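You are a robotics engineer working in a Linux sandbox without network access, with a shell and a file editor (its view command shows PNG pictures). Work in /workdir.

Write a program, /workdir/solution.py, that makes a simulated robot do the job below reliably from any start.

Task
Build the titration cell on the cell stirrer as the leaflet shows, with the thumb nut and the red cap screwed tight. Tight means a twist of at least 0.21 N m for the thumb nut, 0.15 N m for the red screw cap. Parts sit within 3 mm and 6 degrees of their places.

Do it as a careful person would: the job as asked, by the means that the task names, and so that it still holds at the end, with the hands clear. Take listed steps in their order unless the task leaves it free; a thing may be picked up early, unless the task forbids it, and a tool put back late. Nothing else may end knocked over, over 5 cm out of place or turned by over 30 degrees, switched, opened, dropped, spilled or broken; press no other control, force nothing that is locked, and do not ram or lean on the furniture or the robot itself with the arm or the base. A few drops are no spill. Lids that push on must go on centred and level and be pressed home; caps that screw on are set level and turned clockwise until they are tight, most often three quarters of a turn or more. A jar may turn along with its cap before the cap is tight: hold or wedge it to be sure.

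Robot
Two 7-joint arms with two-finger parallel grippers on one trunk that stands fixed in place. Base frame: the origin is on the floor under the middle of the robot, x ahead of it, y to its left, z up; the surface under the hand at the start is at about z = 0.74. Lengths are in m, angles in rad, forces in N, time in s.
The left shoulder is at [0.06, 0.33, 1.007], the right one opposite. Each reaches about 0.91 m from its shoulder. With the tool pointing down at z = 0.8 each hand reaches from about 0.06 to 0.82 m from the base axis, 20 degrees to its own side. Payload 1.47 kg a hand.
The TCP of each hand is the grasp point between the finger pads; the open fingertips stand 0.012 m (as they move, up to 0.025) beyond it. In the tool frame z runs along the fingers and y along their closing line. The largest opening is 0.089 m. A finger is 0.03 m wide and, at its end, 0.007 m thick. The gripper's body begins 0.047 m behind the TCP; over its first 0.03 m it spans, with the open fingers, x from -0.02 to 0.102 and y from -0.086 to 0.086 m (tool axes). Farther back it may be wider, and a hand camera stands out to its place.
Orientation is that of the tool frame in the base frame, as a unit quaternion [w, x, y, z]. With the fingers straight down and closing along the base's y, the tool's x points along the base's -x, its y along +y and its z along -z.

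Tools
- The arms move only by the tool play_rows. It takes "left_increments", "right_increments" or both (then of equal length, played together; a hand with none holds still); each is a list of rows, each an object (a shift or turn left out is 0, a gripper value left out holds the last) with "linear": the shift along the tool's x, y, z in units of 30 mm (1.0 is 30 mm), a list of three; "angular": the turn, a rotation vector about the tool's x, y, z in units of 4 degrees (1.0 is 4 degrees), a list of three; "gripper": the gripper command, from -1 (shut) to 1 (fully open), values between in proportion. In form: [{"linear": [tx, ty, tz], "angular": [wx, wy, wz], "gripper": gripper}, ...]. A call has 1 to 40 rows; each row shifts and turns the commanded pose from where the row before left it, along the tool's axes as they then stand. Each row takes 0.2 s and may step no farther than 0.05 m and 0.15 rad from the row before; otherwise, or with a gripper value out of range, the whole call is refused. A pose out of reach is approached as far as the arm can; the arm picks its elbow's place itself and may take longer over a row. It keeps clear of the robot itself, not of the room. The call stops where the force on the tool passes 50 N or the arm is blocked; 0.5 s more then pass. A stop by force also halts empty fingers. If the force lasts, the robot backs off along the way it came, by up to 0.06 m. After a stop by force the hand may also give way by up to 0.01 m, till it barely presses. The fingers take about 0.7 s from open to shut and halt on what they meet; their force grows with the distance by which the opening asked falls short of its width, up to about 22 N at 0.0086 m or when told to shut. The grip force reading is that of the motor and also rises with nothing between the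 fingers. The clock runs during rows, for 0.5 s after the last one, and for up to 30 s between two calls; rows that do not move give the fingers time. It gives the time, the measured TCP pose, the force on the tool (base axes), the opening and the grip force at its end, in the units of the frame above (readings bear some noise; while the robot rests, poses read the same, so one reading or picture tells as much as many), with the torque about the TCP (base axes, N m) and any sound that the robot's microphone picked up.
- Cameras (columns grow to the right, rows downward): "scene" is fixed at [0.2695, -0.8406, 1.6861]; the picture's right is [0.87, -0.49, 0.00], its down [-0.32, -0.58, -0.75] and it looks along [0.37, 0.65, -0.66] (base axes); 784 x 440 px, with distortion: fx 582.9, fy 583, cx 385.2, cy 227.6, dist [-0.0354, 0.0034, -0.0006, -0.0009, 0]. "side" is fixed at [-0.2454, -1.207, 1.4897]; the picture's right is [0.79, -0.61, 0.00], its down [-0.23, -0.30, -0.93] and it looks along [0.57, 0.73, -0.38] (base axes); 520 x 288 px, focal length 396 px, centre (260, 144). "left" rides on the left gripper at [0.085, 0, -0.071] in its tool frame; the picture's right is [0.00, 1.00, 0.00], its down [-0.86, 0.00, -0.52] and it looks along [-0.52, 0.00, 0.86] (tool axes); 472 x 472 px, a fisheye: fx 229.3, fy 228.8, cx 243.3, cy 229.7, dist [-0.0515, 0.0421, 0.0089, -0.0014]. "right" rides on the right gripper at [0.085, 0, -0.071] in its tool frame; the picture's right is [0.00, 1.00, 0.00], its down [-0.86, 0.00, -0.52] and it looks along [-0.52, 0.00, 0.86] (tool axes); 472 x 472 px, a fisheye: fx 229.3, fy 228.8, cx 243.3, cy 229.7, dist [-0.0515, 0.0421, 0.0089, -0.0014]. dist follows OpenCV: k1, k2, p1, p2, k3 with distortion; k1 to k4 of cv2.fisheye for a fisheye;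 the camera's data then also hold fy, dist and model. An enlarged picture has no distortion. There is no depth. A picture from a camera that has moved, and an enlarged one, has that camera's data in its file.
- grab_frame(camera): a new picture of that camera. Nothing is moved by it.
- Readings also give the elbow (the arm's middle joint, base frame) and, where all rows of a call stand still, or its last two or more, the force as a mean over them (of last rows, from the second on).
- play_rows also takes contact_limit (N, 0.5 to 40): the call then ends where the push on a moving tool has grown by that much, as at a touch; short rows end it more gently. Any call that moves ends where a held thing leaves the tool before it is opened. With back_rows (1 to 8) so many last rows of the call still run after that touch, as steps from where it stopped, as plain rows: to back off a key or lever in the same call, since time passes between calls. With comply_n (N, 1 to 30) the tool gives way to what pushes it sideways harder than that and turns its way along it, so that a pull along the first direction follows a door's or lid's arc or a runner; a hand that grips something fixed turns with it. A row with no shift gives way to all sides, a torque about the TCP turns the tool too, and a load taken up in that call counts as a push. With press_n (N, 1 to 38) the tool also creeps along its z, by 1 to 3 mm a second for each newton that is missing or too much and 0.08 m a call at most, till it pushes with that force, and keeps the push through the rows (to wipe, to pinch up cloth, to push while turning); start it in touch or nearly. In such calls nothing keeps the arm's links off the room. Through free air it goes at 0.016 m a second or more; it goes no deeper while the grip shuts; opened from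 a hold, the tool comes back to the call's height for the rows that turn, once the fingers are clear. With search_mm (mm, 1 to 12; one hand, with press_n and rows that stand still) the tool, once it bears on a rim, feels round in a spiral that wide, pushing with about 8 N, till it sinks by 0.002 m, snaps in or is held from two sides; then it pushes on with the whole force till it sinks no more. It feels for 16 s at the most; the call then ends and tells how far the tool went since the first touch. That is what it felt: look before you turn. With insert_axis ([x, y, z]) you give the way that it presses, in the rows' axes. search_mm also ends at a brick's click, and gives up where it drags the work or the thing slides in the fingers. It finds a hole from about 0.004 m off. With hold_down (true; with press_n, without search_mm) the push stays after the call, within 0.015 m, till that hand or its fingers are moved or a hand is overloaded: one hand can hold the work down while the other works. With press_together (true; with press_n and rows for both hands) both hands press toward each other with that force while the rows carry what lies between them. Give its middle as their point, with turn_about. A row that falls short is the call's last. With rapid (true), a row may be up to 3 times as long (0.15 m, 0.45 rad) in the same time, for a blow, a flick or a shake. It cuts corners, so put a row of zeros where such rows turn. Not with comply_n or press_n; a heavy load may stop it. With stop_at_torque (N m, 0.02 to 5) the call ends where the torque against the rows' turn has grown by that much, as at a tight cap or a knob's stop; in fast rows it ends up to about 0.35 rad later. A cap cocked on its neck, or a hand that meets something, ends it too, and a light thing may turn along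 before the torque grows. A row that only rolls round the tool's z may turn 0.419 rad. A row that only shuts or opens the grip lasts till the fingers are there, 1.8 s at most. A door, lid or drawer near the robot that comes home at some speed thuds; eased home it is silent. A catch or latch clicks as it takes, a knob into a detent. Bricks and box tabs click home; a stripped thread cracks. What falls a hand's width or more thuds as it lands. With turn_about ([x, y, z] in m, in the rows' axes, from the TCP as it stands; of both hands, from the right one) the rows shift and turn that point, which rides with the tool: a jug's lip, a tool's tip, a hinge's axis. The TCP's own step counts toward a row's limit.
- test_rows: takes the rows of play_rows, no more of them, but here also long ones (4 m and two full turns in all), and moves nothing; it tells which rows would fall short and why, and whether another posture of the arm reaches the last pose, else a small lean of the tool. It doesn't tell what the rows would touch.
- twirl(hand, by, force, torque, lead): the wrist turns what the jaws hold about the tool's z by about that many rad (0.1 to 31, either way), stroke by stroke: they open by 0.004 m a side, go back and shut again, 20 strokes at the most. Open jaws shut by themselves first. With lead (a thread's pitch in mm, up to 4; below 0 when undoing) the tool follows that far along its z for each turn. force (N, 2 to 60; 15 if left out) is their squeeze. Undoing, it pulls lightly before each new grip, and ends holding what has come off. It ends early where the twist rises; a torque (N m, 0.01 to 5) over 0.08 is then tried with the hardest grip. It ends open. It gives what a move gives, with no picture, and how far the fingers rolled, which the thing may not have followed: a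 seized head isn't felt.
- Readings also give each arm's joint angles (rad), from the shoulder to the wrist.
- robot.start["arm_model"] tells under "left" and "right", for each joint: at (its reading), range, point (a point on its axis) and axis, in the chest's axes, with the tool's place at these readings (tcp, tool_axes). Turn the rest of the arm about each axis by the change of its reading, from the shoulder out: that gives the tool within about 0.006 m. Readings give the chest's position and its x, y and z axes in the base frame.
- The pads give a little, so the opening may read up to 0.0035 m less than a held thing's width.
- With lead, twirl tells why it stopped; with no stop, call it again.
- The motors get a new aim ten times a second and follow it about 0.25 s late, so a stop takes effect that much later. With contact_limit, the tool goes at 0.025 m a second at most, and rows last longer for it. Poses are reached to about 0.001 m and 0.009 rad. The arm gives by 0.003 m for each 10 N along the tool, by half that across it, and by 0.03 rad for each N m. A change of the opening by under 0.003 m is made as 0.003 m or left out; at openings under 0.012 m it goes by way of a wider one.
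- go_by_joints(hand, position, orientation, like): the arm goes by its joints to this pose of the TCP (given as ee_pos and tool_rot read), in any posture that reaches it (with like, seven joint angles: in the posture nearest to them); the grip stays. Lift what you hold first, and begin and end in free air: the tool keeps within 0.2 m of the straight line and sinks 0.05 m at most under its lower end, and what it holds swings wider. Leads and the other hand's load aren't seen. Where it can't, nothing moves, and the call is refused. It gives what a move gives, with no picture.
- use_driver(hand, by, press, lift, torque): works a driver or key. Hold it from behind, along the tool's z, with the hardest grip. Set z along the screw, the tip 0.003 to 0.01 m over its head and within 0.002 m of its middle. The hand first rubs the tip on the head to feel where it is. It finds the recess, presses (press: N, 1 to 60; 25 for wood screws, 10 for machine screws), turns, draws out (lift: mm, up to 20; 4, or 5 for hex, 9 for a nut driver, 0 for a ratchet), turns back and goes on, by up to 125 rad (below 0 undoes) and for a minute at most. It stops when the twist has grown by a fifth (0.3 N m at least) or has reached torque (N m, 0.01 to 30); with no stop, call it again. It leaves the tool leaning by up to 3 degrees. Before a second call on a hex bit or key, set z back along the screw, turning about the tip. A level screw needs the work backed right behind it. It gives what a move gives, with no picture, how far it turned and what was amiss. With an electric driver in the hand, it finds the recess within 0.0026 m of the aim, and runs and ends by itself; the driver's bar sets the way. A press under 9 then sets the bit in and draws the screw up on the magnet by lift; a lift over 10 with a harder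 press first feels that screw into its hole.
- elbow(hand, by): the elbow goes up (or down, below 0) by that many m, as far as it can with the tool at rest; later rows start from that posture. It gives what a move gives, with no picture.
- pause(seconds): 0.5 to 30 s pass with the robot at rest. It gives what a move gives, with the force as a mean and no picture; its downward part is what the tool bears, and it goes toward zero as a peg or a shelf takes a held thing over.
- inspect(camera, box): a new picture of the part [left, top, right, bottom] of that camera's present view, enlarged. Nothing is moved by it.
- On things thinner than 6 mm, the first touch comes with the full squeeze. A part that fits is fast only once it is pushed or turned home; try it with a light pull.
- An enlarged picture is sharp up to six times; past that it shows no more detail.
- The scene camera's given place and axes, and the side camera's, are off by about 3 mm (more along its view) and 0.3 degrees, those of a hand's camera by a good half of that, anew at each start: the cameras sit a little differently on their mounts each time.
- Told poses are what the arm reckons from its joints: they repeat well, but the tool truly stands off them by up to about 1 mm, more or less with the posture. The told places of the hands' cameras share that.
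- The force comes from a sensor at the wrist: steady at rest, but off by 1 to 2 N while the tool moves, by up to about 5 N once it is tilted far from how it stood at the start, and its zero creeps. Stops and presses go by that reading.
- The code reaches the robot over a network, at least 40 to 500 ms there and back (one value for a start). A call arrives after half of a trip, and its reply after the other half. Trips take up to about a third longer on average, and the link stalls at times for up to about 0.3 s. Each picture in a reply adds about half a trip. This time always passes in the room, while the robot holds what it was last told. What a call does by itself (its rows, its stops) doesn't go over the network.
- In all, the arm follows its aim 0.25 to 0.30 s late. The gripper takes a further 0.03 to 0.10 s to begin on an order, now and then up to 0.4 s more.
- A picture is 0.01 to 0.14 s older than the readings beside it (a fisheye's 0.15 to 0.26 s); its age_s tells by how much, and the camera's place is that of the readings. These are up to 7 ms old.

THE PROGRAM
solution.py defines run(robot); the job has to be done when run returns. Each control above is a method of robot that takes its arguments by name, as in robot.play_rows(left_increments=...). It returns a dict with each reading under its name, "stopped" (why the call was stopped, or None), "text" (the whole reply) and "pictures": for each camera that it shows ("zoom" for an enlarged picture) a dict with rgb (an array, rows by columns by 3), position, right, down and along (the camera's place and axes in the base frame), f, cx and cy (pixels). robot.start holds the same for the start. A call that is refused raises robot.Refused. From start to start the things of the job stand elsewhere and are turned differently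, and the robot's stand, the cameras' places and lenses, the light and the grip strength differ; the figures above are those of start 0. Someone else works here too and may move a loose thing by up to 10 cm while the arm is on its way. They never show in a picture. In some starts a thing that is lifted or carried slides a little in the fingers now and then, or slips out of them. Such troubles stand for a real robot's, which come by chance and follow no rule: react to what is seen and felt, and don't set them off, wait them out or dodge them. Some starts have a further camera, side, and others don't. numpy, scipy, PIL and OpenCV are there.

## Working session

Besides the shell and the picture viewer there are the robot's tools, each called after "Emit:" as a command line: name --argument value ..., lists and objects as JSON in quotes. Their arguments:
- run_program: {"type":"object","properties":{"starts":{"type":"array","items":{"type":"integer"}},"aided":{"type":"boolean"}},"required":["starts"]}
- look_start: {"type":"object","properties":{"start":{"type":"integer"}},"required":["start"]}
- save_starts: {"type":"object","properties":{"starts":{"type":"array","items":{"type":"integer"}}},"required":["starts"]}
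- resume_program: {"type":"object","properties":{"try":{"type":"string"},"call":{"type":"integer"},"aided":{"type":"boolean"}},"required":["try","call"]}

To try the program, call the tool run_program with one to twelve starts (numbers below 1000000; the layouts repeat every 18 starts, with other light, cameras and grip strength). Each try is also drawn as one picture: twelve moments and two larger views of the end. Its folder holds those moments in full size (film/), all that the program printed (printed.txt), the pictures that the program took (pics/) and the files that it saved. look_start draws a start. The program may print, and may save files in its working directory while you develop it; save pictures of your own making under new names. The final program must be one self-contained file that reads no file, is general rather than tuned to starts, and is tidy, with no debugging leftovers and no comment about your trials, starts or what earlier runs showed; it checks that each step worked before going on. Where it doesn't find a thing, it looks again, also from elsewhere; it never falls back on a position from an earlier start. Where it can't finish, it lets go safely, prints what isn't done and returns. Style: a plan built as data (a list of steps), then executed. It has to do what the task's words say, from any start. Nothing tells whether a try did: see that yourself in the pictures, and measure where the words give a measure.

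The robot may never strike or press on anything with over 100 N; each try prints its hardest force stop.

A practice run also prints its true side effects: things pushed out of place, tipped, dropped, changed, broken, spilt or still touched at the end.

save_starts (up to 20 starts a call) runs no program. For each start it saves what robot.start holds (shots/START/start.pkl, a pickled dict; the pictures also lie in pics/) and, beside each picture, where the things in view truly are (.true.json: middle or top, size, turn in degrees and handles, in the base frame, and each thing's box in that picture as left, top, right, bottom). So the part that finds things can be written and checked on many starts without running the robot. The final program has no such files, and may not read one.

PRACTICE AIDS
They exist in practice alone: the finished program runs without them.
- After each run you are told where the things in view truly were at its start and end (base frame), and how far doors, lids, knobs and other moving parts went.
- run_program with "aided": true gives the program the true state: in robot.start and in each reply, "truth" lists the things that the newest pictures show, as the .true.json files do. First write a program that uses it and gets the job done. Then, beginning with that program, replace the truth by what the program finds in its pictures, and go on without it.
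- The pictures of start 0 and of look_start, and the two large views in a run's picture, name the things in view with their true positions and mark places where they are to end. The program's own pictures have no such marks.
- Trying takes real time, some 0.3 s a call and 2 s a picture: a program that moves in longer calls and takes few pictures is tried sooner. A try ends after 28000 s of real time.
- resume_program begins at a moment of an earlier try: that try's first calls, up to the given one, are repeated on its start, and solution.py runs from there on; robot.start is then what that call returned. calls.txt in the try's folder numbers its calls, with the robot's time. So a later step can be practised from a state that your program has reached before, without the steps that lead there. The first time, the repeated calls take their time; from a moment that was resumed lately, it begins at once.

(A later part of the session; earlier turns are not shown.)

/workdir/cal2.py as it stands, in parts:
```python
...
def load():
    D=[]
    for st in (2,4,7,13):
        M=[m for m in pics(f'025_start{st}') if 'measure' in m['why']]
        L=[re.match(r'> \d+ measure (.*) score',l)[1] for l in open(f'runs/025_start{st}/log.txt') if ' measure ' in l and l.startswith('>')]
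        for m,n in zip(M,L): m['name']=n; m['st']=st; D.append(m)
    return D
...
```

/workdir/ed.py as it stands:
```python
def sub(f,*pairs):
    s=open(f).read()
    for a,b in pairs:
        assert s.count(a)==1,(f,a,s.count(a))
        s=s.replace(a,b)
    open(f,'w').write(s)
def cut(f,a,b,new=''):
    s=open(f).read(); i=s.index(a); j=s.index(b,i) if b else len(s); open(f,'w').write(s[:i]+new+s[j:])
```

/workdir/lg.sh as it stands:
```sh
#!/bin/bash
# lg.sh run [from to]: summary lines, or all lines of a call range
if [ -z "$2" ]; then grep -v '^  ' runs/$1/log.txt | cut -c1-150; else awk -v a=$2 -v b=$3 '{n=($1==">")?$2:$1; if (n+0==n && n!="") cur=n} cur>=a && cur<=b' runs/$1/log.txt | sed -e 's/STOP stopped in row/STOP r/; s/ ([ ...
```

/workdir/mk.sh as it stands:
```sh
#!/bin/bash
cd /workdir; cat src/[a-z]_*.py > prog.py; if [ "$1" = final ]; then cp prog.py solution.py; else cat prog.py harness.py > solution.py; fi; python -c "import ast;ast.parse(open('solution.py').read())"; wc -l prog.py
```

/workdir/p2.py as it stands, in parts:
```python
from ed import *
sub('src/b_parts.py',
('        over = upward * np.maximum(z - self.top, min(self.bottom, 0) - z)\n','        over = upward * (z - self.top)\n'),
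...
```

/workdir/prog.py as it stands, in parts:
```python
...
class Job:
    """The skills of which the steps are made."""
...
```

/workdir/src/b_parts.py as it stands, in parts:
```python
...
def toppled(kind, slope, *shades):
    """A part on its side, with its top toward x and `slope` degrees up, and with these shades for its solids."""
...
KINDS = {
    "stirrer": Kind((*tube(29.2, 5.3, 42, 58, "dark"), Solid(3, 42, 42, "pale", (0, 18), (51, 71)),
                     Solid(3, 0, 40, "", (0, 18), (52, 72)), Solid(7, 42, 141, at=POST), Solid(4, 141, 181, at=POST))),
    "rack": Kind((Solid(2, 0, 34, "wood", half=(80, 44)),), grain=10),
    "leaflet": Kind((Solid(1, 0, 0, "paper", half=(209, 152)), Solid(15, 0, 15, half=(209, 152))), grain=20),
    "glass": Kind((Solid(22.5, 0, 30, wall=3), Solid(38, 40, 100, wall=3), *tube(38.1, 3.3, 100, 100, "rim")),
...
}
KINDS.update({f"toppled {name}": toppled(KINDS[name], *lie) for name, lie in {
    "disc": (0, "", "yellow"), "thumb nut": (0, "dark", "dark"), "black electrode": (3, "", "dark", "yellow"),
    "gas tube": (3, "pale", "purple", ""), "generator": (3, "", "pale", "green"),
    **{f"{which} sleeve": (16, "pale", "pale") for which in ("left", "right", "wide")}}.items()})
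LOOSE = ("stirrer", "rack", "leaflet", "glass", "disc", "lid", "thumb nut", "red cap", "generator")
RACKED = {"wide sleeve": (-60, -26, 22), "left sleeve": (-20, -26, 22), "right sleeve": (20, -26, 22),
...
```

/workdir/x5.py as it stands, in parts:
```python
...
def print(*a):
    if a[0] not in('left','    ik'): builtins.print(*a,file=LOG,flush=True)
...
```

View /workdir/v/a.png

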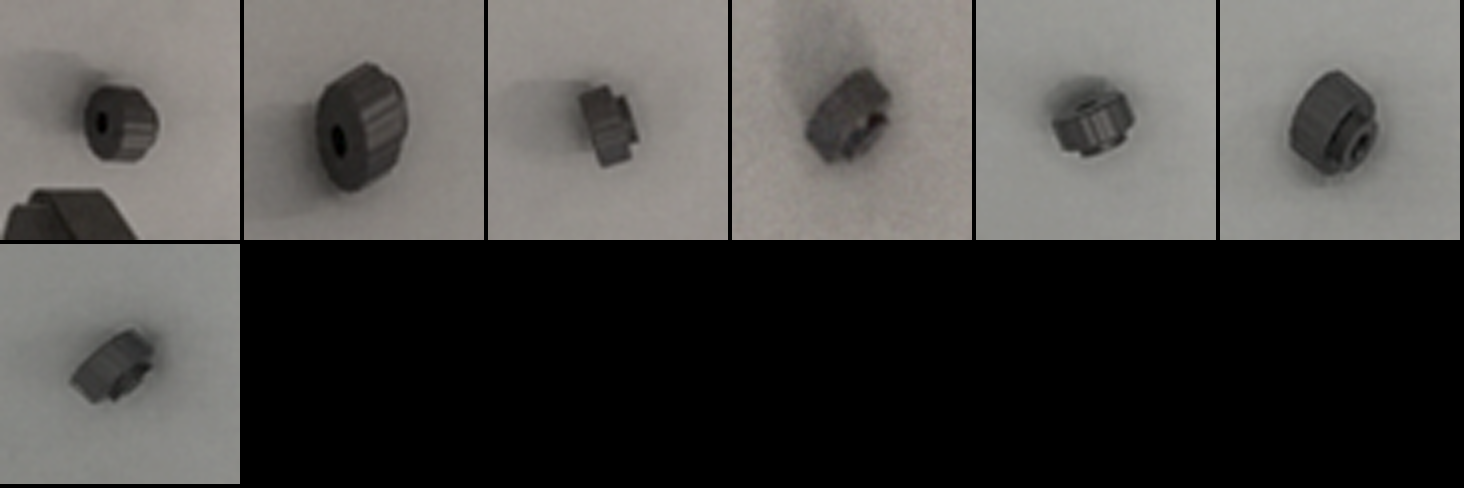

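```bash
cd /workdir && python - <<'E'
from ed import *
cut('src/b_parts.py','KINDS.update(','LOOSE = (','''KINDS.update({f"toppled {name}": toppled(KINDS[name], *lie) for name, lie in {
    "disc": (0, "", "yellow"), "black electrode": (3, "", "dark", "yellow"), "gas tube": (3, "pale", "purple", ""),
    "generator": (3, "", "pale", "green"), "left sleeve": (16, "pale", "pale"), "right sleeve": (16, "pale", "pale"),
    "wide sleeve": (16, "pale", "pale")}.items()})
''')
E
./mk.sh; ls shots | tr '\n' ' '; cat > mkres.py <<'E'
"mkres.py RUN n code : experiment that rebuilds the Job as it was at picture n of a run (for resume_program)"
import sys,pickle,numpy as np
run,n,code=sys.argv[1],int(sys.argv[2]),sys.argv[3]
M=[m for m in pickle.load(open(f'runs/{run}/meta.pkl','rb')) if 'where' in m and m['n']<=n]
st=pickle.load(open(f"shots/{run.split('start')[1]}/start.pkl",'rb'))
L=lambda x:np.asarray(x).tolist()
cams={s:[m for m in M if m['side']==s][-1] for s in ('left','right')}
S=dict(arm_model=st['arm_model'],pictures={s:dict(f=float(st['pictures'][s]['f']),cx=float(st['pictures'][s]['cx']),cy=float(st['pictures'][s]['cy']),rgb=[0]*472) for s in cams})
print(f"""
def _exp(robot):
    robot.start=dict(robot.start,**{S!r}); robot.start['chest position']={L(st['chest position'])}
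    job=Job(robot); job.where.update({{k:np.array(v) for k,v in { {k:L(v) for k,v in M[-1]['where'].items()} !r}.items()}}); job.room.on.update({M[-1]['on']!r})
    for arm,(mount,white) in zip(job.arms,{[(L(c['mount']),L(c['white'])) for c in cams.values()]!r}): arm.mount,arm.white=np.array(mount),np.array(white,np.float32)
    {code}
_run=_exp
""")
E
```

```text
1487 prog.py
0 1 10 11 12 13 14 15 16 17 18 19 2 20 21 22 23 24 25 26 27 28 29 3 30 31 32 33 34 35 4 5 6 7 8 9 
```

Emit:
save_starts --starts '[51]'

```text
shots/51: start.pkl, pics/000_scene.true.json, pics/000_right.true.json, pics/000_left.true.json, pics/000_side.true.json
```

```bash
cd /workdir && ./mk.sh && python mkres.py 031_start51 108 "[attempt(job,st) for st in PLAN[4:6]]" >> solution.py && tail -c 400 solution.py
```

```text
1487 prog.py
16, -0.8560867282915162, -0.5168321909896171, 0.085], [1.0000000000000002, 2.2204460492503136e-16, 0.0, 0.0], [1.1475979966082785e-16, -0.5168321909896171, 0.8560867282915162, -0.07100000000000001], [0.0, 0.0, 0.0, 1.0]], [4.664865016937256, 4.697871208190918, 4.658270835876465])]): arm.mount,arm.white=np.array(mount),np.array(white,np.float32)
    [attempt(job,st) for st in PLAN[4:6]]
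_run=_exp
```

Emit:
resume_program --try "031_start51" --call 107 --aided true

```text
start 51: the program ran to its end; ended at 378 s after 135 calls; force stops 0; side effects: none; picture: runs/039_start51/film.png
truly, at the start (base frame, m): cell stirrer middle [0.734, 0.158, 0.831], turned -109.0 degrees; glass cell body middle [0.571, 0.126, 0.79], turned 130.0 degrees; stirring disc middle [0.555, 0.015, 0.745], turned -60.0 degrees; cell lid middle [0.747, 0.328, 0.76], turned 147.0 degrees; rubber septum middle [0.659, -0.266, 0.774], turned -72.0 degrees; wide joint sleeve middle [0.622, -0.152, 0.772], turned -72.0 degrees; narrow joint sleeve middle [0.634, -0.19, 0.772], turned -72.0 degrees; narrow joint sleeve middle [0.647, -0.228, 0.772], turned -72.0 degrees; generator electrode middle [0.649, 0.019, 0.785], turned 33.0 degrees; orange drying tube middle [0.684, -0.174, 0.793], turned -72.0 degrees; black indicator electrode middle [0.696, -0.213, 0.796], turned -72.0 degrees; gas inlet tube middle [0.708, -0.251, 0.794], turned -72.0 degrees; thumb nut middle [0.759, 0.039, 0.748], turned 120.0 degrees; red screw cap middle [0.659, -0.046, 0.751], turned -160.0 degrees; brass spacer middle [0.64, -0.655, 0.748], turned 90.0 degrees; brass spacer middle [0.64, -0.605, 0.748], turned 90.0 degrees
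truly, at the end (base frame, m): cell stirrer middle [0.734, 0.158, 0.831], turned -109.0 degrees; glass cell body middle [0.717, 0.163, 0.832], turned 152.0 degrees; stirring disc middle [0.717, 0.164, 0.791], turned 17.0 degrees; cell lid middle [0.747, 0.328, 0.76], turned 147.0 degrees; rubber septum middle [0.66, -0.269, 0.774], turned -73.0 degrees; wide joint sleeve middle [0.625, -0.154, 0.772], turned -73.0 degrees; narrow joint sleeve middle [0.636, -0.192, 0.772], turned -73.0 degrees; narrow joint sleeve middle [0.648, -0.23, 0.772], turned -73.0 degrees; generator electrode middle [0.649, 0.019, 0.785], turned 33.0 degrees; orange drying tube middle [0.685, -0.177, 0.793], turned -72.0 degrees; black indicator electrode middle [0.697, -0.215, 0.796], turned -73.0 degrees; gas inlet tube middle [0.709, -0.253, 0.794], turned -72.0 degrees; thumb nut middle [0.759, 0.039, 0.748], turned 120.0 degrees; red screw cap middle [0.659, -0.046, 0.751], turned -160.0 degrees; electrode holder middle [0.666, -0.204, 0.757], turned -73.0 degrees; turntable knob middle [0.65, -0.495, 0.748], turned 90.0 degrees
```

```bash
cd /workdir && ./lg.sh 039_start51 | grep -v "measure glass"; ./lg.sh 039_start51 28 36 190;  ./lg.sh 039_start51 118 140 190
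```

```text
== fit the disc call 0
> 5 offset toppled disc [3.2, 12.4] fit 0.66 err [-0.3, -0.4, 4.0] tilt 90
== centre the disc call 5
> 10 offset toppled disc [3.6, 14.7] fit 0.67 err [0.4, 1.4, 4.0] tilt 90
> plan gas tube right cost 2.7 lean 40 head 90 p[-0.0, -12.6, 101.4] cpu 0.6
> 18 measure gas tube score 0.96/0.96 moved [0.1, 1.1] head 90 err [0.5, 1.8, 0.0] tilt 0 
> seating lean 40 head 13 p[707.7, 175.3, 906.7] cost 3.3
> 33 lower short 0.7 True
> 41 offset toppled disc [2.6, 7.7] fit 0.49 err [3.8, 5.2, 4.0] tilt 90
> seating lean 40 head 14 p[708.1, 167.9, 906.7] cost 3.2
> 48 lower short -7.9 False
> 57 offset disc [-1.9, -8.0] fit 0.67 err [1.7, 1.1, -0.0] tilt 0
> seating lean 40 head 10 p[703.5, 155.1, 898.5] cost 2.3
> 65 lower short 1.2 True
> 73 offset disc [-2.7, -10.6] fit 0.60 err [1.1, 0.1, 5.0] tilt 53
> seating lean 40 head 10 p[703.3, 154.1, 898.5] cost 2.7
> 80 lower short -7.7 False
> 89 offset toppled disc [-4.2, -11.7] fit 0.64 err [1.7, 0.7, 4.0] tilt 90
> seating lean 40 head 2 p[700.6, 151.2, 906.7] cost 3.0
> 96 lower short 1.1 True
> 106 offset disc [-3.5, -9.6] fit 0.69 err [0.7, 0.4, -0.0] tilt 180
> seating lean 40 head 10 p[702.2, 155.0, 898.5] cost 3.0
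> 114 lower short 2.5 True
> 123 offset disc [1.4, 1.7] fit 0.83 err [2.1, 0.9, -0.0] tilt 180
> seating lean 40 head 90 p[708.9, -262.3, 845.5] cost 0.5
> 128 measure rack score 0.65/0.82 moved [-0.2, -0.8] head 90 err [1.3, 1.2, 0.0] tilt 0 yaw -0.4 | hold err [-0.1, 2.5, 2.4] tilt 1
> 133 lower short 0.1 True
> 135 RECOVERED
> 28 measure glass score 0.75/0.78 moved [1.0, 0.8] head 13 err [0.8, 0.5, -0.0] tilt 0 | hold err [2.1, -0.1, 0.3] tilt 0
  29 t202 r go_b  p[696.9, 166.9, 1027.2] d F[0.4, -0.4, -0.3] T[0.04, 0.04, 0.05] w14.7/28  
  30 t203 r go_b  p[708.2, 176.1, 999.1] d F[0.4, -0.2, -0.5] T[0.04, 0.01, 0.03] w14.7/28  
  31 t208 r play16 {'conta': 5.0} p[708.4, 176.0, 917.3] d[-0.2, -0.1, 0.6] F[0.1, -0.2, -0.3] T[0.02, 0.01, 0.02] w14.7/28  
  32 t210 r play7 {'conta': 5.0} p[708.9, 176.6, 907.4] d[0.3, 0.5, 8.7] F[0.1, -0.3, 0.9] T[0.0, 0.04, 0.03] w14.7/28 STOP r 7 touch
  33 t210 r play1  p[708.8, 176.6, 907.4] d[-0.1, 0.0, -0.6] F[0.0, -0.3, 0.5] T[0.01, 0.02, 0.03] w14.7/28  
> 33 lower short 0.7 True
  34 t215 r play20 {'press': 5.0} p[705.1, 167.0, 906.8] d[-3.7, -9.6, -0.6] F[0.2, 0.5, 4.6] T[0.16, -0.07, 0.05] w14.7/28  
  35 t216 r play4  p[705.0, 165.0, 927.0] d[-0.1, -2.0, -4.8] F[0.3, -0.3, -0.4] T[0.04, 0.0, 0.03] w14.7/28  
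  36 t218 r go_b  p[704.8, 164.4, 1027.0] d F[-0.1, -0.6, -0.2] T[0.06, -0.03, 0.04] w14.7/28  
  118 t339 r go_b  p[624.5, 175.8, 996.1] d F[0.0, -0.7, -0.5] T[0.1, -0.04, 0.07] w14.5/28  
  119 t340 r paus  p[624.3, 175.9, 996.3] d[0.4, -1.0, 0.7] F[0.1, -0.7, -0.4] T[0.1, -0.01, 0.07] w14.5/28  
> 120 measure glass score 0.74/0.79 moved [-0.0, 0.5] head 10 err [0.7, 0.3, -0.0] tilt 0 | hold err [2.3, 1.1, 2.9] tilt 1
  121 t342 r go_b  p[618.6, 205.9, 995.7] d F[0.1, -0.5, -0.6] T[0.07, -0.04, 0.06] w14.5/28  
  122 t343 r paus  p[618.8, 205.8, 995.7] d[0.0, -0.6, 0.1] F[0.1, -0.5, -0.7] T[0.08, -0.05, 0.06] w14.5/28  
> 123 offset disc [1.4, 1.7] fit 0.83 err [2.1, 0.9, -0.0] tilt 180
  124 t344 r play2  p[618.9, 206.1, 1005.4] d[0.1, 0.3, -0.3] F[0.0, -0.5, -0.5] T[0.07, -0.03, 0.04] w14.5/28  
> seating lean 40 head 90 p[708.9, -262.3, 845.5] cost 0.5
  125 t349 r go_b  p[739.0, -292.9, 995.8] d F[-0.1, -0.1, -0.5] T[0.06, -0.01, -0.03] w14.5/28  
  126 t350 r go_b  p[739.3, -292.6, 896.9] d F[-0.5, -0.3, -0.4] T[0.08, -0.05, -0.06] w14.5/28  
  127 t351 r paus  p[738.8, -292.6, 895.9] d[0.0, -0.2, 0.4] F[0.1, -0.6, -0.6] T[0.13, 0.0, -0.01] w14.5/27  
> 128 measure rack score 0.65/0.82 moved [-0.2, -0.8] head 90 err [1.3, 1.2, 0.0] tilt 0 yaw -0.4 | hold err [-0.1, 2.5, 2.4] tilt 1
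  129 t352 r go_b  p[710.2, -262.4, 895.6] d F[0.2, -0.5, -0.4] T[0.1, 0.02, 0.01] w14.5/28  
  130 t354 r play9 {'conta': 5.0} p[710.0, -262.6, 877.1] d[0.2, -0.3, 21.6] F[0.2, -0.2, -0.4] T[0.06, 0.02, 0.0] w14.5/27 STOP r 7 touch
  131 t374 r play8 {'press': 8, 'searc': 4} p[710.8, -262.3, 845.5] d[0.8, 0.3, -31.6] F[-0.5, 0.5, 7.0] T[0.24, 0.05, 0.01] w14.5/28  the right tool went since the first touch: [0.0005, 0.0
  132 t375 r play3 {'conta': 5.0} p[710.7, -262.7, 845.6] d[-0.1, -0.4, 8.1] F[-0.1, 0.3, 1.0] T[0.13, 0.01, -0.01] w14.5/28 STOP r 3 touch
  133 t376 r play1  p[709.6, -263.1, 845.9] d[-1.1, -0.4, -0.3] F[0.7, 0.9, 0.0] T[0.22, -0.08, -0.03] w14.5/28  
> 133 lower short 0.1 True
  134 t377 r play1 {'grip': 20.0} p[709.5, -263.3, 845.8] d[-0.1, -0.2, -0.1] F[-0.1, -0.3, -0.6] T[0.1, -0.01, -0.03] w19.6/0  
  135 t378 r play6  p[709.3, -263.4, 890.7] d[-0.3, -0.3, -0.2] F[-0.2, -0.3, -0.5] T[0.1, -0.02, -0.03] w19.6/0  
> 135 RECOVERED
```

```bash
cd /workdir; wc -l src/*.py; cat mk.sh; cat src/a_base.py src/b_parts.py
```

```text
   66 src/a_base.py
  168 src/b_parts.py
  127 src/c_vision.py
  237 src/d_hand.py
  266 src/e_room.py
  375 src/f_job.py
  248 src/g_steps.py
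 1487 total
#!/bin/bash
cd /workdir; cat src/[a-z]_*.py > prog.py; if [ "$1" = final ]; then cp prog.py solution.py; else cat prog.py harness.py > solution.py; fi; python -c "import ast;ast.parse(open('solution.py').read())"; wc -l prog.py
"""Builds the titration cell on its stirrer, as the leaflet shows.

Shapes are given in mm in a thing's own frame; all else is in m and rad. A pose is a 4 x 4 matrix in the base frame.
"""
import itertools
from dataclasses import dataclass, replace
from functools import cache, cached_property

import cv2
import numpy as np
from scipy.spatial.transform import Rotation

MM = 1e-3
UP = np.array([0.0, 0.0, 1.0])
TABLE = 0.74
BENCH = np.array([[0.28, -0.46], [0.92, 0.47]])     # the part of the table where the kit may stand
LEFT_WALL, FRONT_WALL = 0.49, 0.99


class Trouble(Exception):
    """Something did not go as it should have."""


# ---------------------------------------------------------------- poses

def pose_of(position=(0.0, 0.0, 0.0), rotvec=(0.0, 0.0, 0.0)):
    """Poses from positions and rotation vectors; either may be an array of them."""
    position, rotvec = np.broadcast_arrays(np.asarray(position, float), np.asarray(rotvec, float))
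    pose = np.tile(np.eye(4), position.shape[:-1] + (1, 1))
    pose[..., :3, :3] = Rotation.from_rotvec(rotvec.reshape(-1, 3).copy()).as_matrix().reshape(rotvec.shape + (3,))
    pose[..., :3, 3] = position
    return pose


def spin(angle):
    """Turns about the z axis."""
    return pose_of(rotvec=np.multiply.outer(angle, UP))


def lift(height):
    """Shifts along the z axis."""
    return pose_of(np.multiply.outer(height, UP))


def attitude(heading, lean):
    """The tool with its camera toward `heading` and its fingers leaning that way from straight down."""
    return spin(heading) @ np.diag([1.0, -1.0, -1.0, 1.0]) @ pose_of(rotvec=np.multiply.outer(lean, [0, 1, 0]))


def carry(pose, points):
    """Points given in the frame of one or more poses, in the outer frame."""
    return points @ np.swapaxes(pose[..., :3, :3], -1, -2).copy() + pose[..., None, :3, 3]


def rotvec_of(pose):
    return Rotation.from_matrix(pose[..., :3, :3]).as_rotvec()


def lattice(low, high, spacing=np.inf):
    """Points that fill the box between two corners; only its corners if no spacing is given."""
    counts = np.maximum(2, np.ceil(np.abs(np.subtract(high, low)) / spacing) + 1).astype(int)
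    axes = [np.unique(np.linspace(a, b, n)) for a, b, n in zip(low, high, counts)]
    return np.stack(np.meshgrid(*axes, indexing="ij"), -1).reshape(-1, len(axes))


inverse, norm = np.linalg.inv, np.linalg.norm


# ---------------------------------------------------------------- the kit

FAR = 0.025     # a gap of this size is as good as any


@dataclass(frozen=True)
class Solid:
    """An upright prism whose outline is a circle or, with `half`, a rounded rectangle."""
    radius: float
    bottom: float
    top: float
    shade: str = ""             # how it stands out in a picture, if it is looked for
    at: tuple = (0, 0)
    half: tuple = (0, 0)
    wall: float = np.inf        # its thickness, if it is a tube
    hole: bool = False

    def outline(self, count):
        """Points round the outline, and the normals there that lead out of the material."""
        angle = (np.arange(count) + 0.5) * 2 * np.pi / count
        ray = np.stack([np.cos(angle), np.sin(angle)], 1)
        if any(self.half):
            ray *= np.add(self.half, self.radius) / np.abs(ray).max(1, keepdims=True)
        core = np.clip(ray, np.negative(self.half), self.half)
        normal = (ray - core) / norm(ray - core, axis=1, keepdims=True)
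        return (self.at + core + self.radius * normal) * MM, -normal if self.hole else normal

    def probes(self, eyes, scale, count):
        """For each eye, points just inside and just outside of the edge that it shows against its background."""
        point, normal = self.outline(count)
        sight = eyes[:, None, :2] - point
        facing = np.clip(4 * (sight * normal).sum(2) / np.hypot(sight[..., 0], sight[..., 1]), -1, 1)
        height = MM * (self.top + self.bottom - facing * (self.top - self.bottom))[..., None] / 2 * UP
        return [np.c_[point + step * normal, np.zeros(count)] + height
                for step in (-min(scale, self.wall * MM / 2), scale)]

    def hull(self, levels=2):
        """Points on its side."""
        return np.concatenate([np.c_[self.outline(20)[0], np.full(20, z * MM)]
                               for z in np.linspace(self.bottom, self.top, levels)])

    def gap(self, points, upward):
        """Distance of points from it, with the room under it filled in; gaps over it count `upward` times."""
        x, y, z = points.T / MM
        beside = np.hypot(np.maximum(np.abs(x - self.at[0]) - self.half[0], 0),
                          np.maximum(np.abs(y - self.at[1]) - self.half[1], 0)) - self.radius
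        beside = np.maximum(beside, -beside - self.wall)
        over = upward * (z - self.top)
        return MM * np.where((beside > 0) & (over > 0), np.hypot(beside, over), np.maximum(beside, over))


@dataclass(frozen=True)
class Grip:
    """The round band by which a part is held: its width, and the heights between which the fingers may lie."""
    width: float
    floor: float
    top: float
    at: tuple = (0, 0)


@dataclass(frozen=True)
class Kind:
    solids: tuple
    grip: Grip = None
    grain: float = 3.0          # the spacing at which a search cannot miss it
    upright: tuple = None       # of a toppled part: the position and rotation vector of its own frame

    @cached_property
    def body(self):
        return [solid for solid in self.solids if not solid.hole]

    @cached_property
    def edges(self):
        return [solid for solid in self.solids if solid.shade]

    @cached_property
    def points(self):
        return np.concatenate([solid.hull(4) for solid in self.body])

    @cached_property
    def corners(self):
        return lattice(self.points.min(0), self.points.max(0))

    @cached_property
    def rim(self):
        """Points on the upper edges by which it is known."""
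        return np.concatenate([solid.hull()[20::2] for solid in self.edges])

    @cached_property
    def height(self):
        return self.points[:, 2].max()

    @cached_property
    def extent(self):
        return norm(self.points[:, :2], axis=1).max()

    @cached_property
    def round(self):
        return not any(any(solid.at + solid.half) for solid in self.solids)

    def gap(self, pose, points, upward=1.0):
        """Distance of points from such a thing, where that is small enough to matter."""
        corners = carry(pose, self.corners)
        (low_x, low_y, _), (high_x, high_y, high_z) = corners.min(0) - FAR, corners.max(0) + FAR
        x, y, z = points.T
        near = np.flatnonzero((x > low_x) & (x < high_x) & (y > low_y) & (y < high_y) & (z < high_z))
        local = carry(inverse(pose).astype(np.float32), points[near])
        gaps = np.full(len(points), FAR, np.float32)
        gaps[near] = np.min([solid.gap(local, upward) for solid in self.body], 0)
        return gaps


def tube(radius, wall, bottom, top, shade):
    return Solid(radius, bottom, top, shade, wall=wall), Solid(radius - wall, bottom, top, shade, wall=wall, hole=True)


def toppled(kind, slope, *shades):
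    """A part on its side, with its top toward x and `slope` degrees up, and with these shades for its solids."""
    band, turn, solids = max(kind.solids, key=lambda solid: solid.radius), np.radians([0, 90 - slope, 0]), []
    for solid, shade in zip(kind.solids, shades):
        at = (solid.bottom + solid.top - band.bottom - band.top) / 2, 0
        half = (solid.top - solid.bottom) / 2 - 1, solid.radius - 1
        solids += [Solid(1, band.radius - 0.4 * solid.radius, band.radius + 0.4 * solid.radius, shade, at, half),
                   Solid(1, 0, band.radius + solid.radius, "", at, half)]
    frame = pose_of(MM * np.array([(band.bottom - band.top) / 2, 0, band.radius]), turn) @ lift(-band.bottom * MM)
    return Kind(tuple(solids), Grip(kind.grip.width, 1.5, band.radius), 4.0, (frame[:3, 3], turn))


POST, NECK, WIDE_PORT, LEFT_PORT, RIGHT_PORT = (0, 68), (0, -26.4), (0, 20.8), (-25.5, -2.2), (25.5, -2.2)
NARROW_SLEEVE = Kind((Solid(6.6, 0, 12), Solid(9.5, 12, 21, "pale")), Grip(19, 13.2, 21))
KINDS = {
    "stirrer": Kind((*tube(29.2, 5.3, 42, 58, "dark"), Solid(3, 42, 42, "pale", (0, 18), (51, 71)),
                     Solid(3, 0, 40, "", (0, 18), (52, 72)), Solid(7, 42, 141, at=POST), Solid(4, 141, 181, at=POST))),
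    "rack": Kind((Solid(2, 0, 34, "wood", half=(80, 44)),), grain=10),
    "leaflet": Kind((Solid(1, 0, 0, "paper", half=(209, 152)), Solid(15, 0, 15, half=(209, 152))), grain=20),
    "glass": Kind((Solid(22.5, 0, 30, wall=3), Solid(38, 40, 100, wall=3), *tube(38.1, 3.3, 100, 100, "rim")),
                  Grip(76, 72, 100)),
    "disc": Kind((Solid(8, 0, 11), Solid(9.6, 1.7, 10.3, "yellow")), Grip(20, 3, 11), grain=4),
    "lid": Kind((Solid(43.2, 1.5, 18.7, "blue"), Solid(11.2, 15, 34.1, "blue", POST), Solid(9, 19, 41, at=NECK),
                 Solid(2, 10, 19, at=(0, 52), half=(12, 10)), Solid(11.2, 17.5, 20.5, "blue", WIDE_PORT, hole=True),
                 *(Solid(7.1, 17.5, 20.5, "blue", port, hole=True) for port in (LEFT_PORT, RIGHT_PORT))),
                Grip(18, 22, 41, NECK), grain=6),
    "thumb nut": Kind((Solid(9, 0, 4), Solid(13.9, 4, 15.5, "dark")), Grip(28, 2.5, 16), grain=4),
    "septum": Kind((Solid(4.5, 0, 7), Solid(8.6, 7.5, 14.8, "grey")), Grip(17, 8.2, 15)),
    "red cap": Kind((Solid(13.4, 0.5, 19, "red"), Solid(12, 19, 22)), Grip(27, 5, 20), grain=4),
    "left sleeve": NARROW_SLEEVE,
    "right sleeve": NARROW_SLEEVE,
    "wide sleeve": Kind((Solid(10.6, 0, 12), Solid(13.5, 12, 21, "pale")), Grip(27, 13.2, 21)),
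    "black electrode": Kind((Solid(4.5, 0, 64), Solid(7.6, 65, 94, "dark"), Solid(5, 96, 103, "yellow")),
                            Grip(15, 74, 95)),
    "gas tube": Kind((Solid(4.5, 0, 64), Solid(7.4, 64.7, 89.3, "purple"), Solid(3.3, 90, 100)),
                     Grip(15, 72, 90)),
    "generator": Kind((Solid(8.5, 0, 45), Solid(8.5, 45, 64), Solid(11.8, 64.6, 90, "green")), Grip(24, 72, 90),
                      grain=4),
    "drying tube": Kind((Solid(5.3, 0, 12), Solid(11, 12, 52), Solid(8.5, 52, 62, "pale")), Grip(22, 30, 52)),
}
KINDS.update({f"toppled {name}": toppled(KINDS[name], *lie) for name, lie in {
    "disc": (0, "", "yellow"), "black electrode": (3, "", "dark", "yellow"), "gas tube": (3, "pale", "purple", ""),
    "generator": (3, "", "pale", "green"), "left sleeve": (16, "pale", "pale"), "right sleeve": (16, "pale", "pale"),
    "wide sleeve": (16, "pale", "pale")}.items()})
LOOSE = ("stirrer", "rack", "leaflet", "glass", "disc", "lid", "thumb nut", "red cap", "generator")
RACKED = {"wide sleeve": (-60, -26, 22), "left sleeve": (-20, -26, 22), "right sleeve": (20, -26, 22),
          "septum": (60, -26, 27), "drying tube": (-20, 26, 22), "black electrode": (20, 26, 4),
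          "gas tube": (60, 26, 4)}
RACK_TOP, HALF_TURNS = 34 * MM, spin(np.array([0, np.pi]))
LEAFLET_STANCE = pose_of((0, 0, 0.1325), (np.radians(60), 0, 0))
```

```bash
cd /workdir; cat src/c_vision.py
```

```text
# ---------------------------------------------------------------- seeing

HUES = {"blue": (-0.35, 0.51), "red": (1.0, -0.04), "yellow": (0.15, -0.8), "green": (-0.5, -0.26),
        "purple": (0.3, 0.42), "wood": (0.11, -0.26)}       # log red over green, log blue over green


class View:
    """An enlarged picture from a hand's camera. `screens` are point sets whose hulls hide what lies behind them."""

    def __init__(self, picture, camera, screens, white=None):
        self.eye, self.focal = camera[:3, 3], picture["f"]
        lens = np.array([[self.focal, 0, picture["cx"]], [0, self.focal, picture["cy"]], [0, 0, 1]])
        self.lens = lens @ inverse(camera)[:3]
        self.open = np.ones(picture["rgb"].shape[:2], np.float32)
        for points in screens:
            pixels = carry(self.lens, points)
            pixels = pixels[pixels[:, 2] > 0.005]
            if len(pixels):
                hull = cv2.convexHull((pixels[:, :2] / pixels[:, 2:]).astype(np.int32))
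                cv2.fillConvexPoly(self.open, hull, 0)
        log = np.log(cv2.GaussianBlur(picture["rgb"].astype(np.float32), (0, 0), 0.8) + 6)
        self.white = np.median(log[:len(log) * 2 // 3], (0, 1)) if white is None else white
        red, green, blue = np.moveaxis(log - self.white, 2, 0)
        self.tint, self.light = (red - green) + 1j * (blue - green), (red + green + blue) / 3
        self.shades = {}

    def shade(self, name, blur):
        """A picture in which what is `name` stands about 1 over its surroundings."""
        if (name, blur) not in self.shades:
            if name in HUES:
                match = self.tint / complex(*HUES[name])
                image = np.clip(match.real - np.abs(match.imag), 0, 1.3)
            elif name == "rim":
                image = 3 * self.light + 8 * self.tint.real - 28 * self.tint.imag
            elif name == "paper":
                ink = np.clip((cv2.blur(self.light, (7, 7)) - self.light - 0.05) / 0.02, 0, 3)
                cream = -cv2.blur(self.tint.imag, (7, 7)) / 0.1
                image = (ink + np.clip(cream, -0.5, 1)) * (cream < 2)
            else:
                by_light, by_tint = {"dark": (-1.5, -2.0), "pale": (4.0, -3.0), "grey": (0.0, -4.0)}[name]
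                image = by_light * self.light + by_tint * np.abs(self.tint).clip(0.08 * (name == "grey"))
            self.shades[name, blur] = cv2.GaussianBlur(image.astype(np.float32), (0, 0), blur)
        return self.shades[name, blur]

    def sample(self, image, poses, points):
        """An image's values at points (one set for each pose), and whether these are in plain view."""
        u, v, depth = np.moveaxis(carry((self.lens @ poses).astype(np.float32), points.astype(np.float32)), 2, 0)
        u, v = u / np.maximum(depth, 1e-3), v / np.maximum(depth, 1e-3)
        return cv2.remap(image, u, v, cv2.INTER_LINEAR), cv2.remap(self.open, u, v, cv2.INTER_NEAREST)


def likeness(views, edges, poses, scale, count=32):
    """How well the pictures show these edges for each pose, from -1 to 1, judged `scale` to either side of them."""
    total, seen = np.zeros(len(poses)), np.zeros(len(poses))
    for view in views:
        pixels = carry(view.lens, poses[:, :3, 3])
        inside = np.abs(pixels[:, :2] / pixels[:, 2:] - len(view.open) / 2).max(1) < 1.5 * len(view.open)
        chosen = np.flatnonzero(inside & (pixels[:, 2] > 0))
        for some in np.array_split(chosen, len(chosen) // 20000 + 1) if len(chosen) else ():
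            blur = max(0.5, round(0.8 * scale * view.focal / np.median(pixels[chosen, 2])) / 2)
            eye = np.einsum("nji,nj->ni", poses[some, :3, :3], view.eye - poses[some, :3, 3])
            for edge in edges:
                image = view.shade(edge.shade, blur)
                (inner, inner_seen), (outer, outer_seen) = (view.sample(image, poses[some], points)
                                                            for points in edge.probes(eye, scale, count))
                total[some] += (np.tanh(1.5 * (inner - outer)) * inner_seen * outer_seen).sum(1)
                seen[some] += (inner_seen * outer_seen).sum(1)
    return 1.4 * total / (seen + 0.4 * count * len(edges))


def nudged(pose, steps):
    """The pose shifted by steps[:, :3] and turned about its own origin by steps[:, 3:], along the base's axes."""
    poses = pose_of(rotvec=steps[:, 3:]) @ pose
    poses[:, :3, 3] = pose[:3, 3] + steps[:, :3]
    return poses


def ways_on_table(kind):
    return np.eye(6)[:2] if kind.round else np.eye(6)[[0, 1, 5]] / [[1], [1], [kind.extent]]


def refine(views, edges, pose, ways, scales):
    """Climbs from a pose to the one that the pictures show best; gives it with its likeness."""
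    steps = np.array(list(itertools.product((0, -1, 1), repeat=len(ways)))) @ ways
    for scale in scales:
        for stride in (scale / 2, scale / 5, scale / 12):
            for _ in range(6):
                poses = nudged(pose, steps * stride)
                scores = likeness(views, edges, poses, scale)
                pose = poses[scores.argmax()]
                if scores.argmax() == 0:
                    break
    return pose, scores.max()


def search(views, kind, stance, area):
    """The best pose for a thing that stands like `stance` somewhere in an area, with its likeness."""
    grain, edges = kind.grain * MM, kind.edges
    yaws = np.zeros(1) if kind.round else np.arange(-np.pi, np.pi, min(grain / kind.extent * 1.5, 0.2))
    centred = [solid for solid in edges if not any(solid.at + solid.half)]
    places = lattice(*area, grain)
    poses = np.repeat((spin(np.zeros(1) if centred else yaws[yaws < 0]) @ stance)[:, None], len(places), 1)
    poses[..., :2, 3] = places
    scores = np.array([likeness(views, centred or edges, turned, grain, 16 if centred else 32) for turned in poses])
    scores, found = scores.max(0), []
    for _ in range(6):
        if np.isfinite(scores.max()):
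            place = places[scores.argmax()]
            scores[norm(places - place, axis=1) < 3 * grain] = -np.inf
            turned = spin(yaws) @ stance
            turned[:, :2, 3] = place
            best = turned[likeness(views, edges, turned, grain).argmax()]
            found.append(refine(views, edges, best, ways_on_table(kind), (grain, grain / 2)))
    return max(found, key=lambda pair: pair[1])


def stances(name):
    """The names of a part in the ways it may come to rest."""
    return [stance for stance in (name, f"toppled {name}") if stance in KINDS]


def search_fallen(views, name, floor, area):
    """The best likeness for a part that has fallen onto a floor somewhere in an area, with its stance and pose."""
    finds = {stance: search(views, KINDS[stance], lift(floor), area) for stance in stances(name)}
    return max((score, stance, pose) for stance, (pose, score) in finds.items())
```

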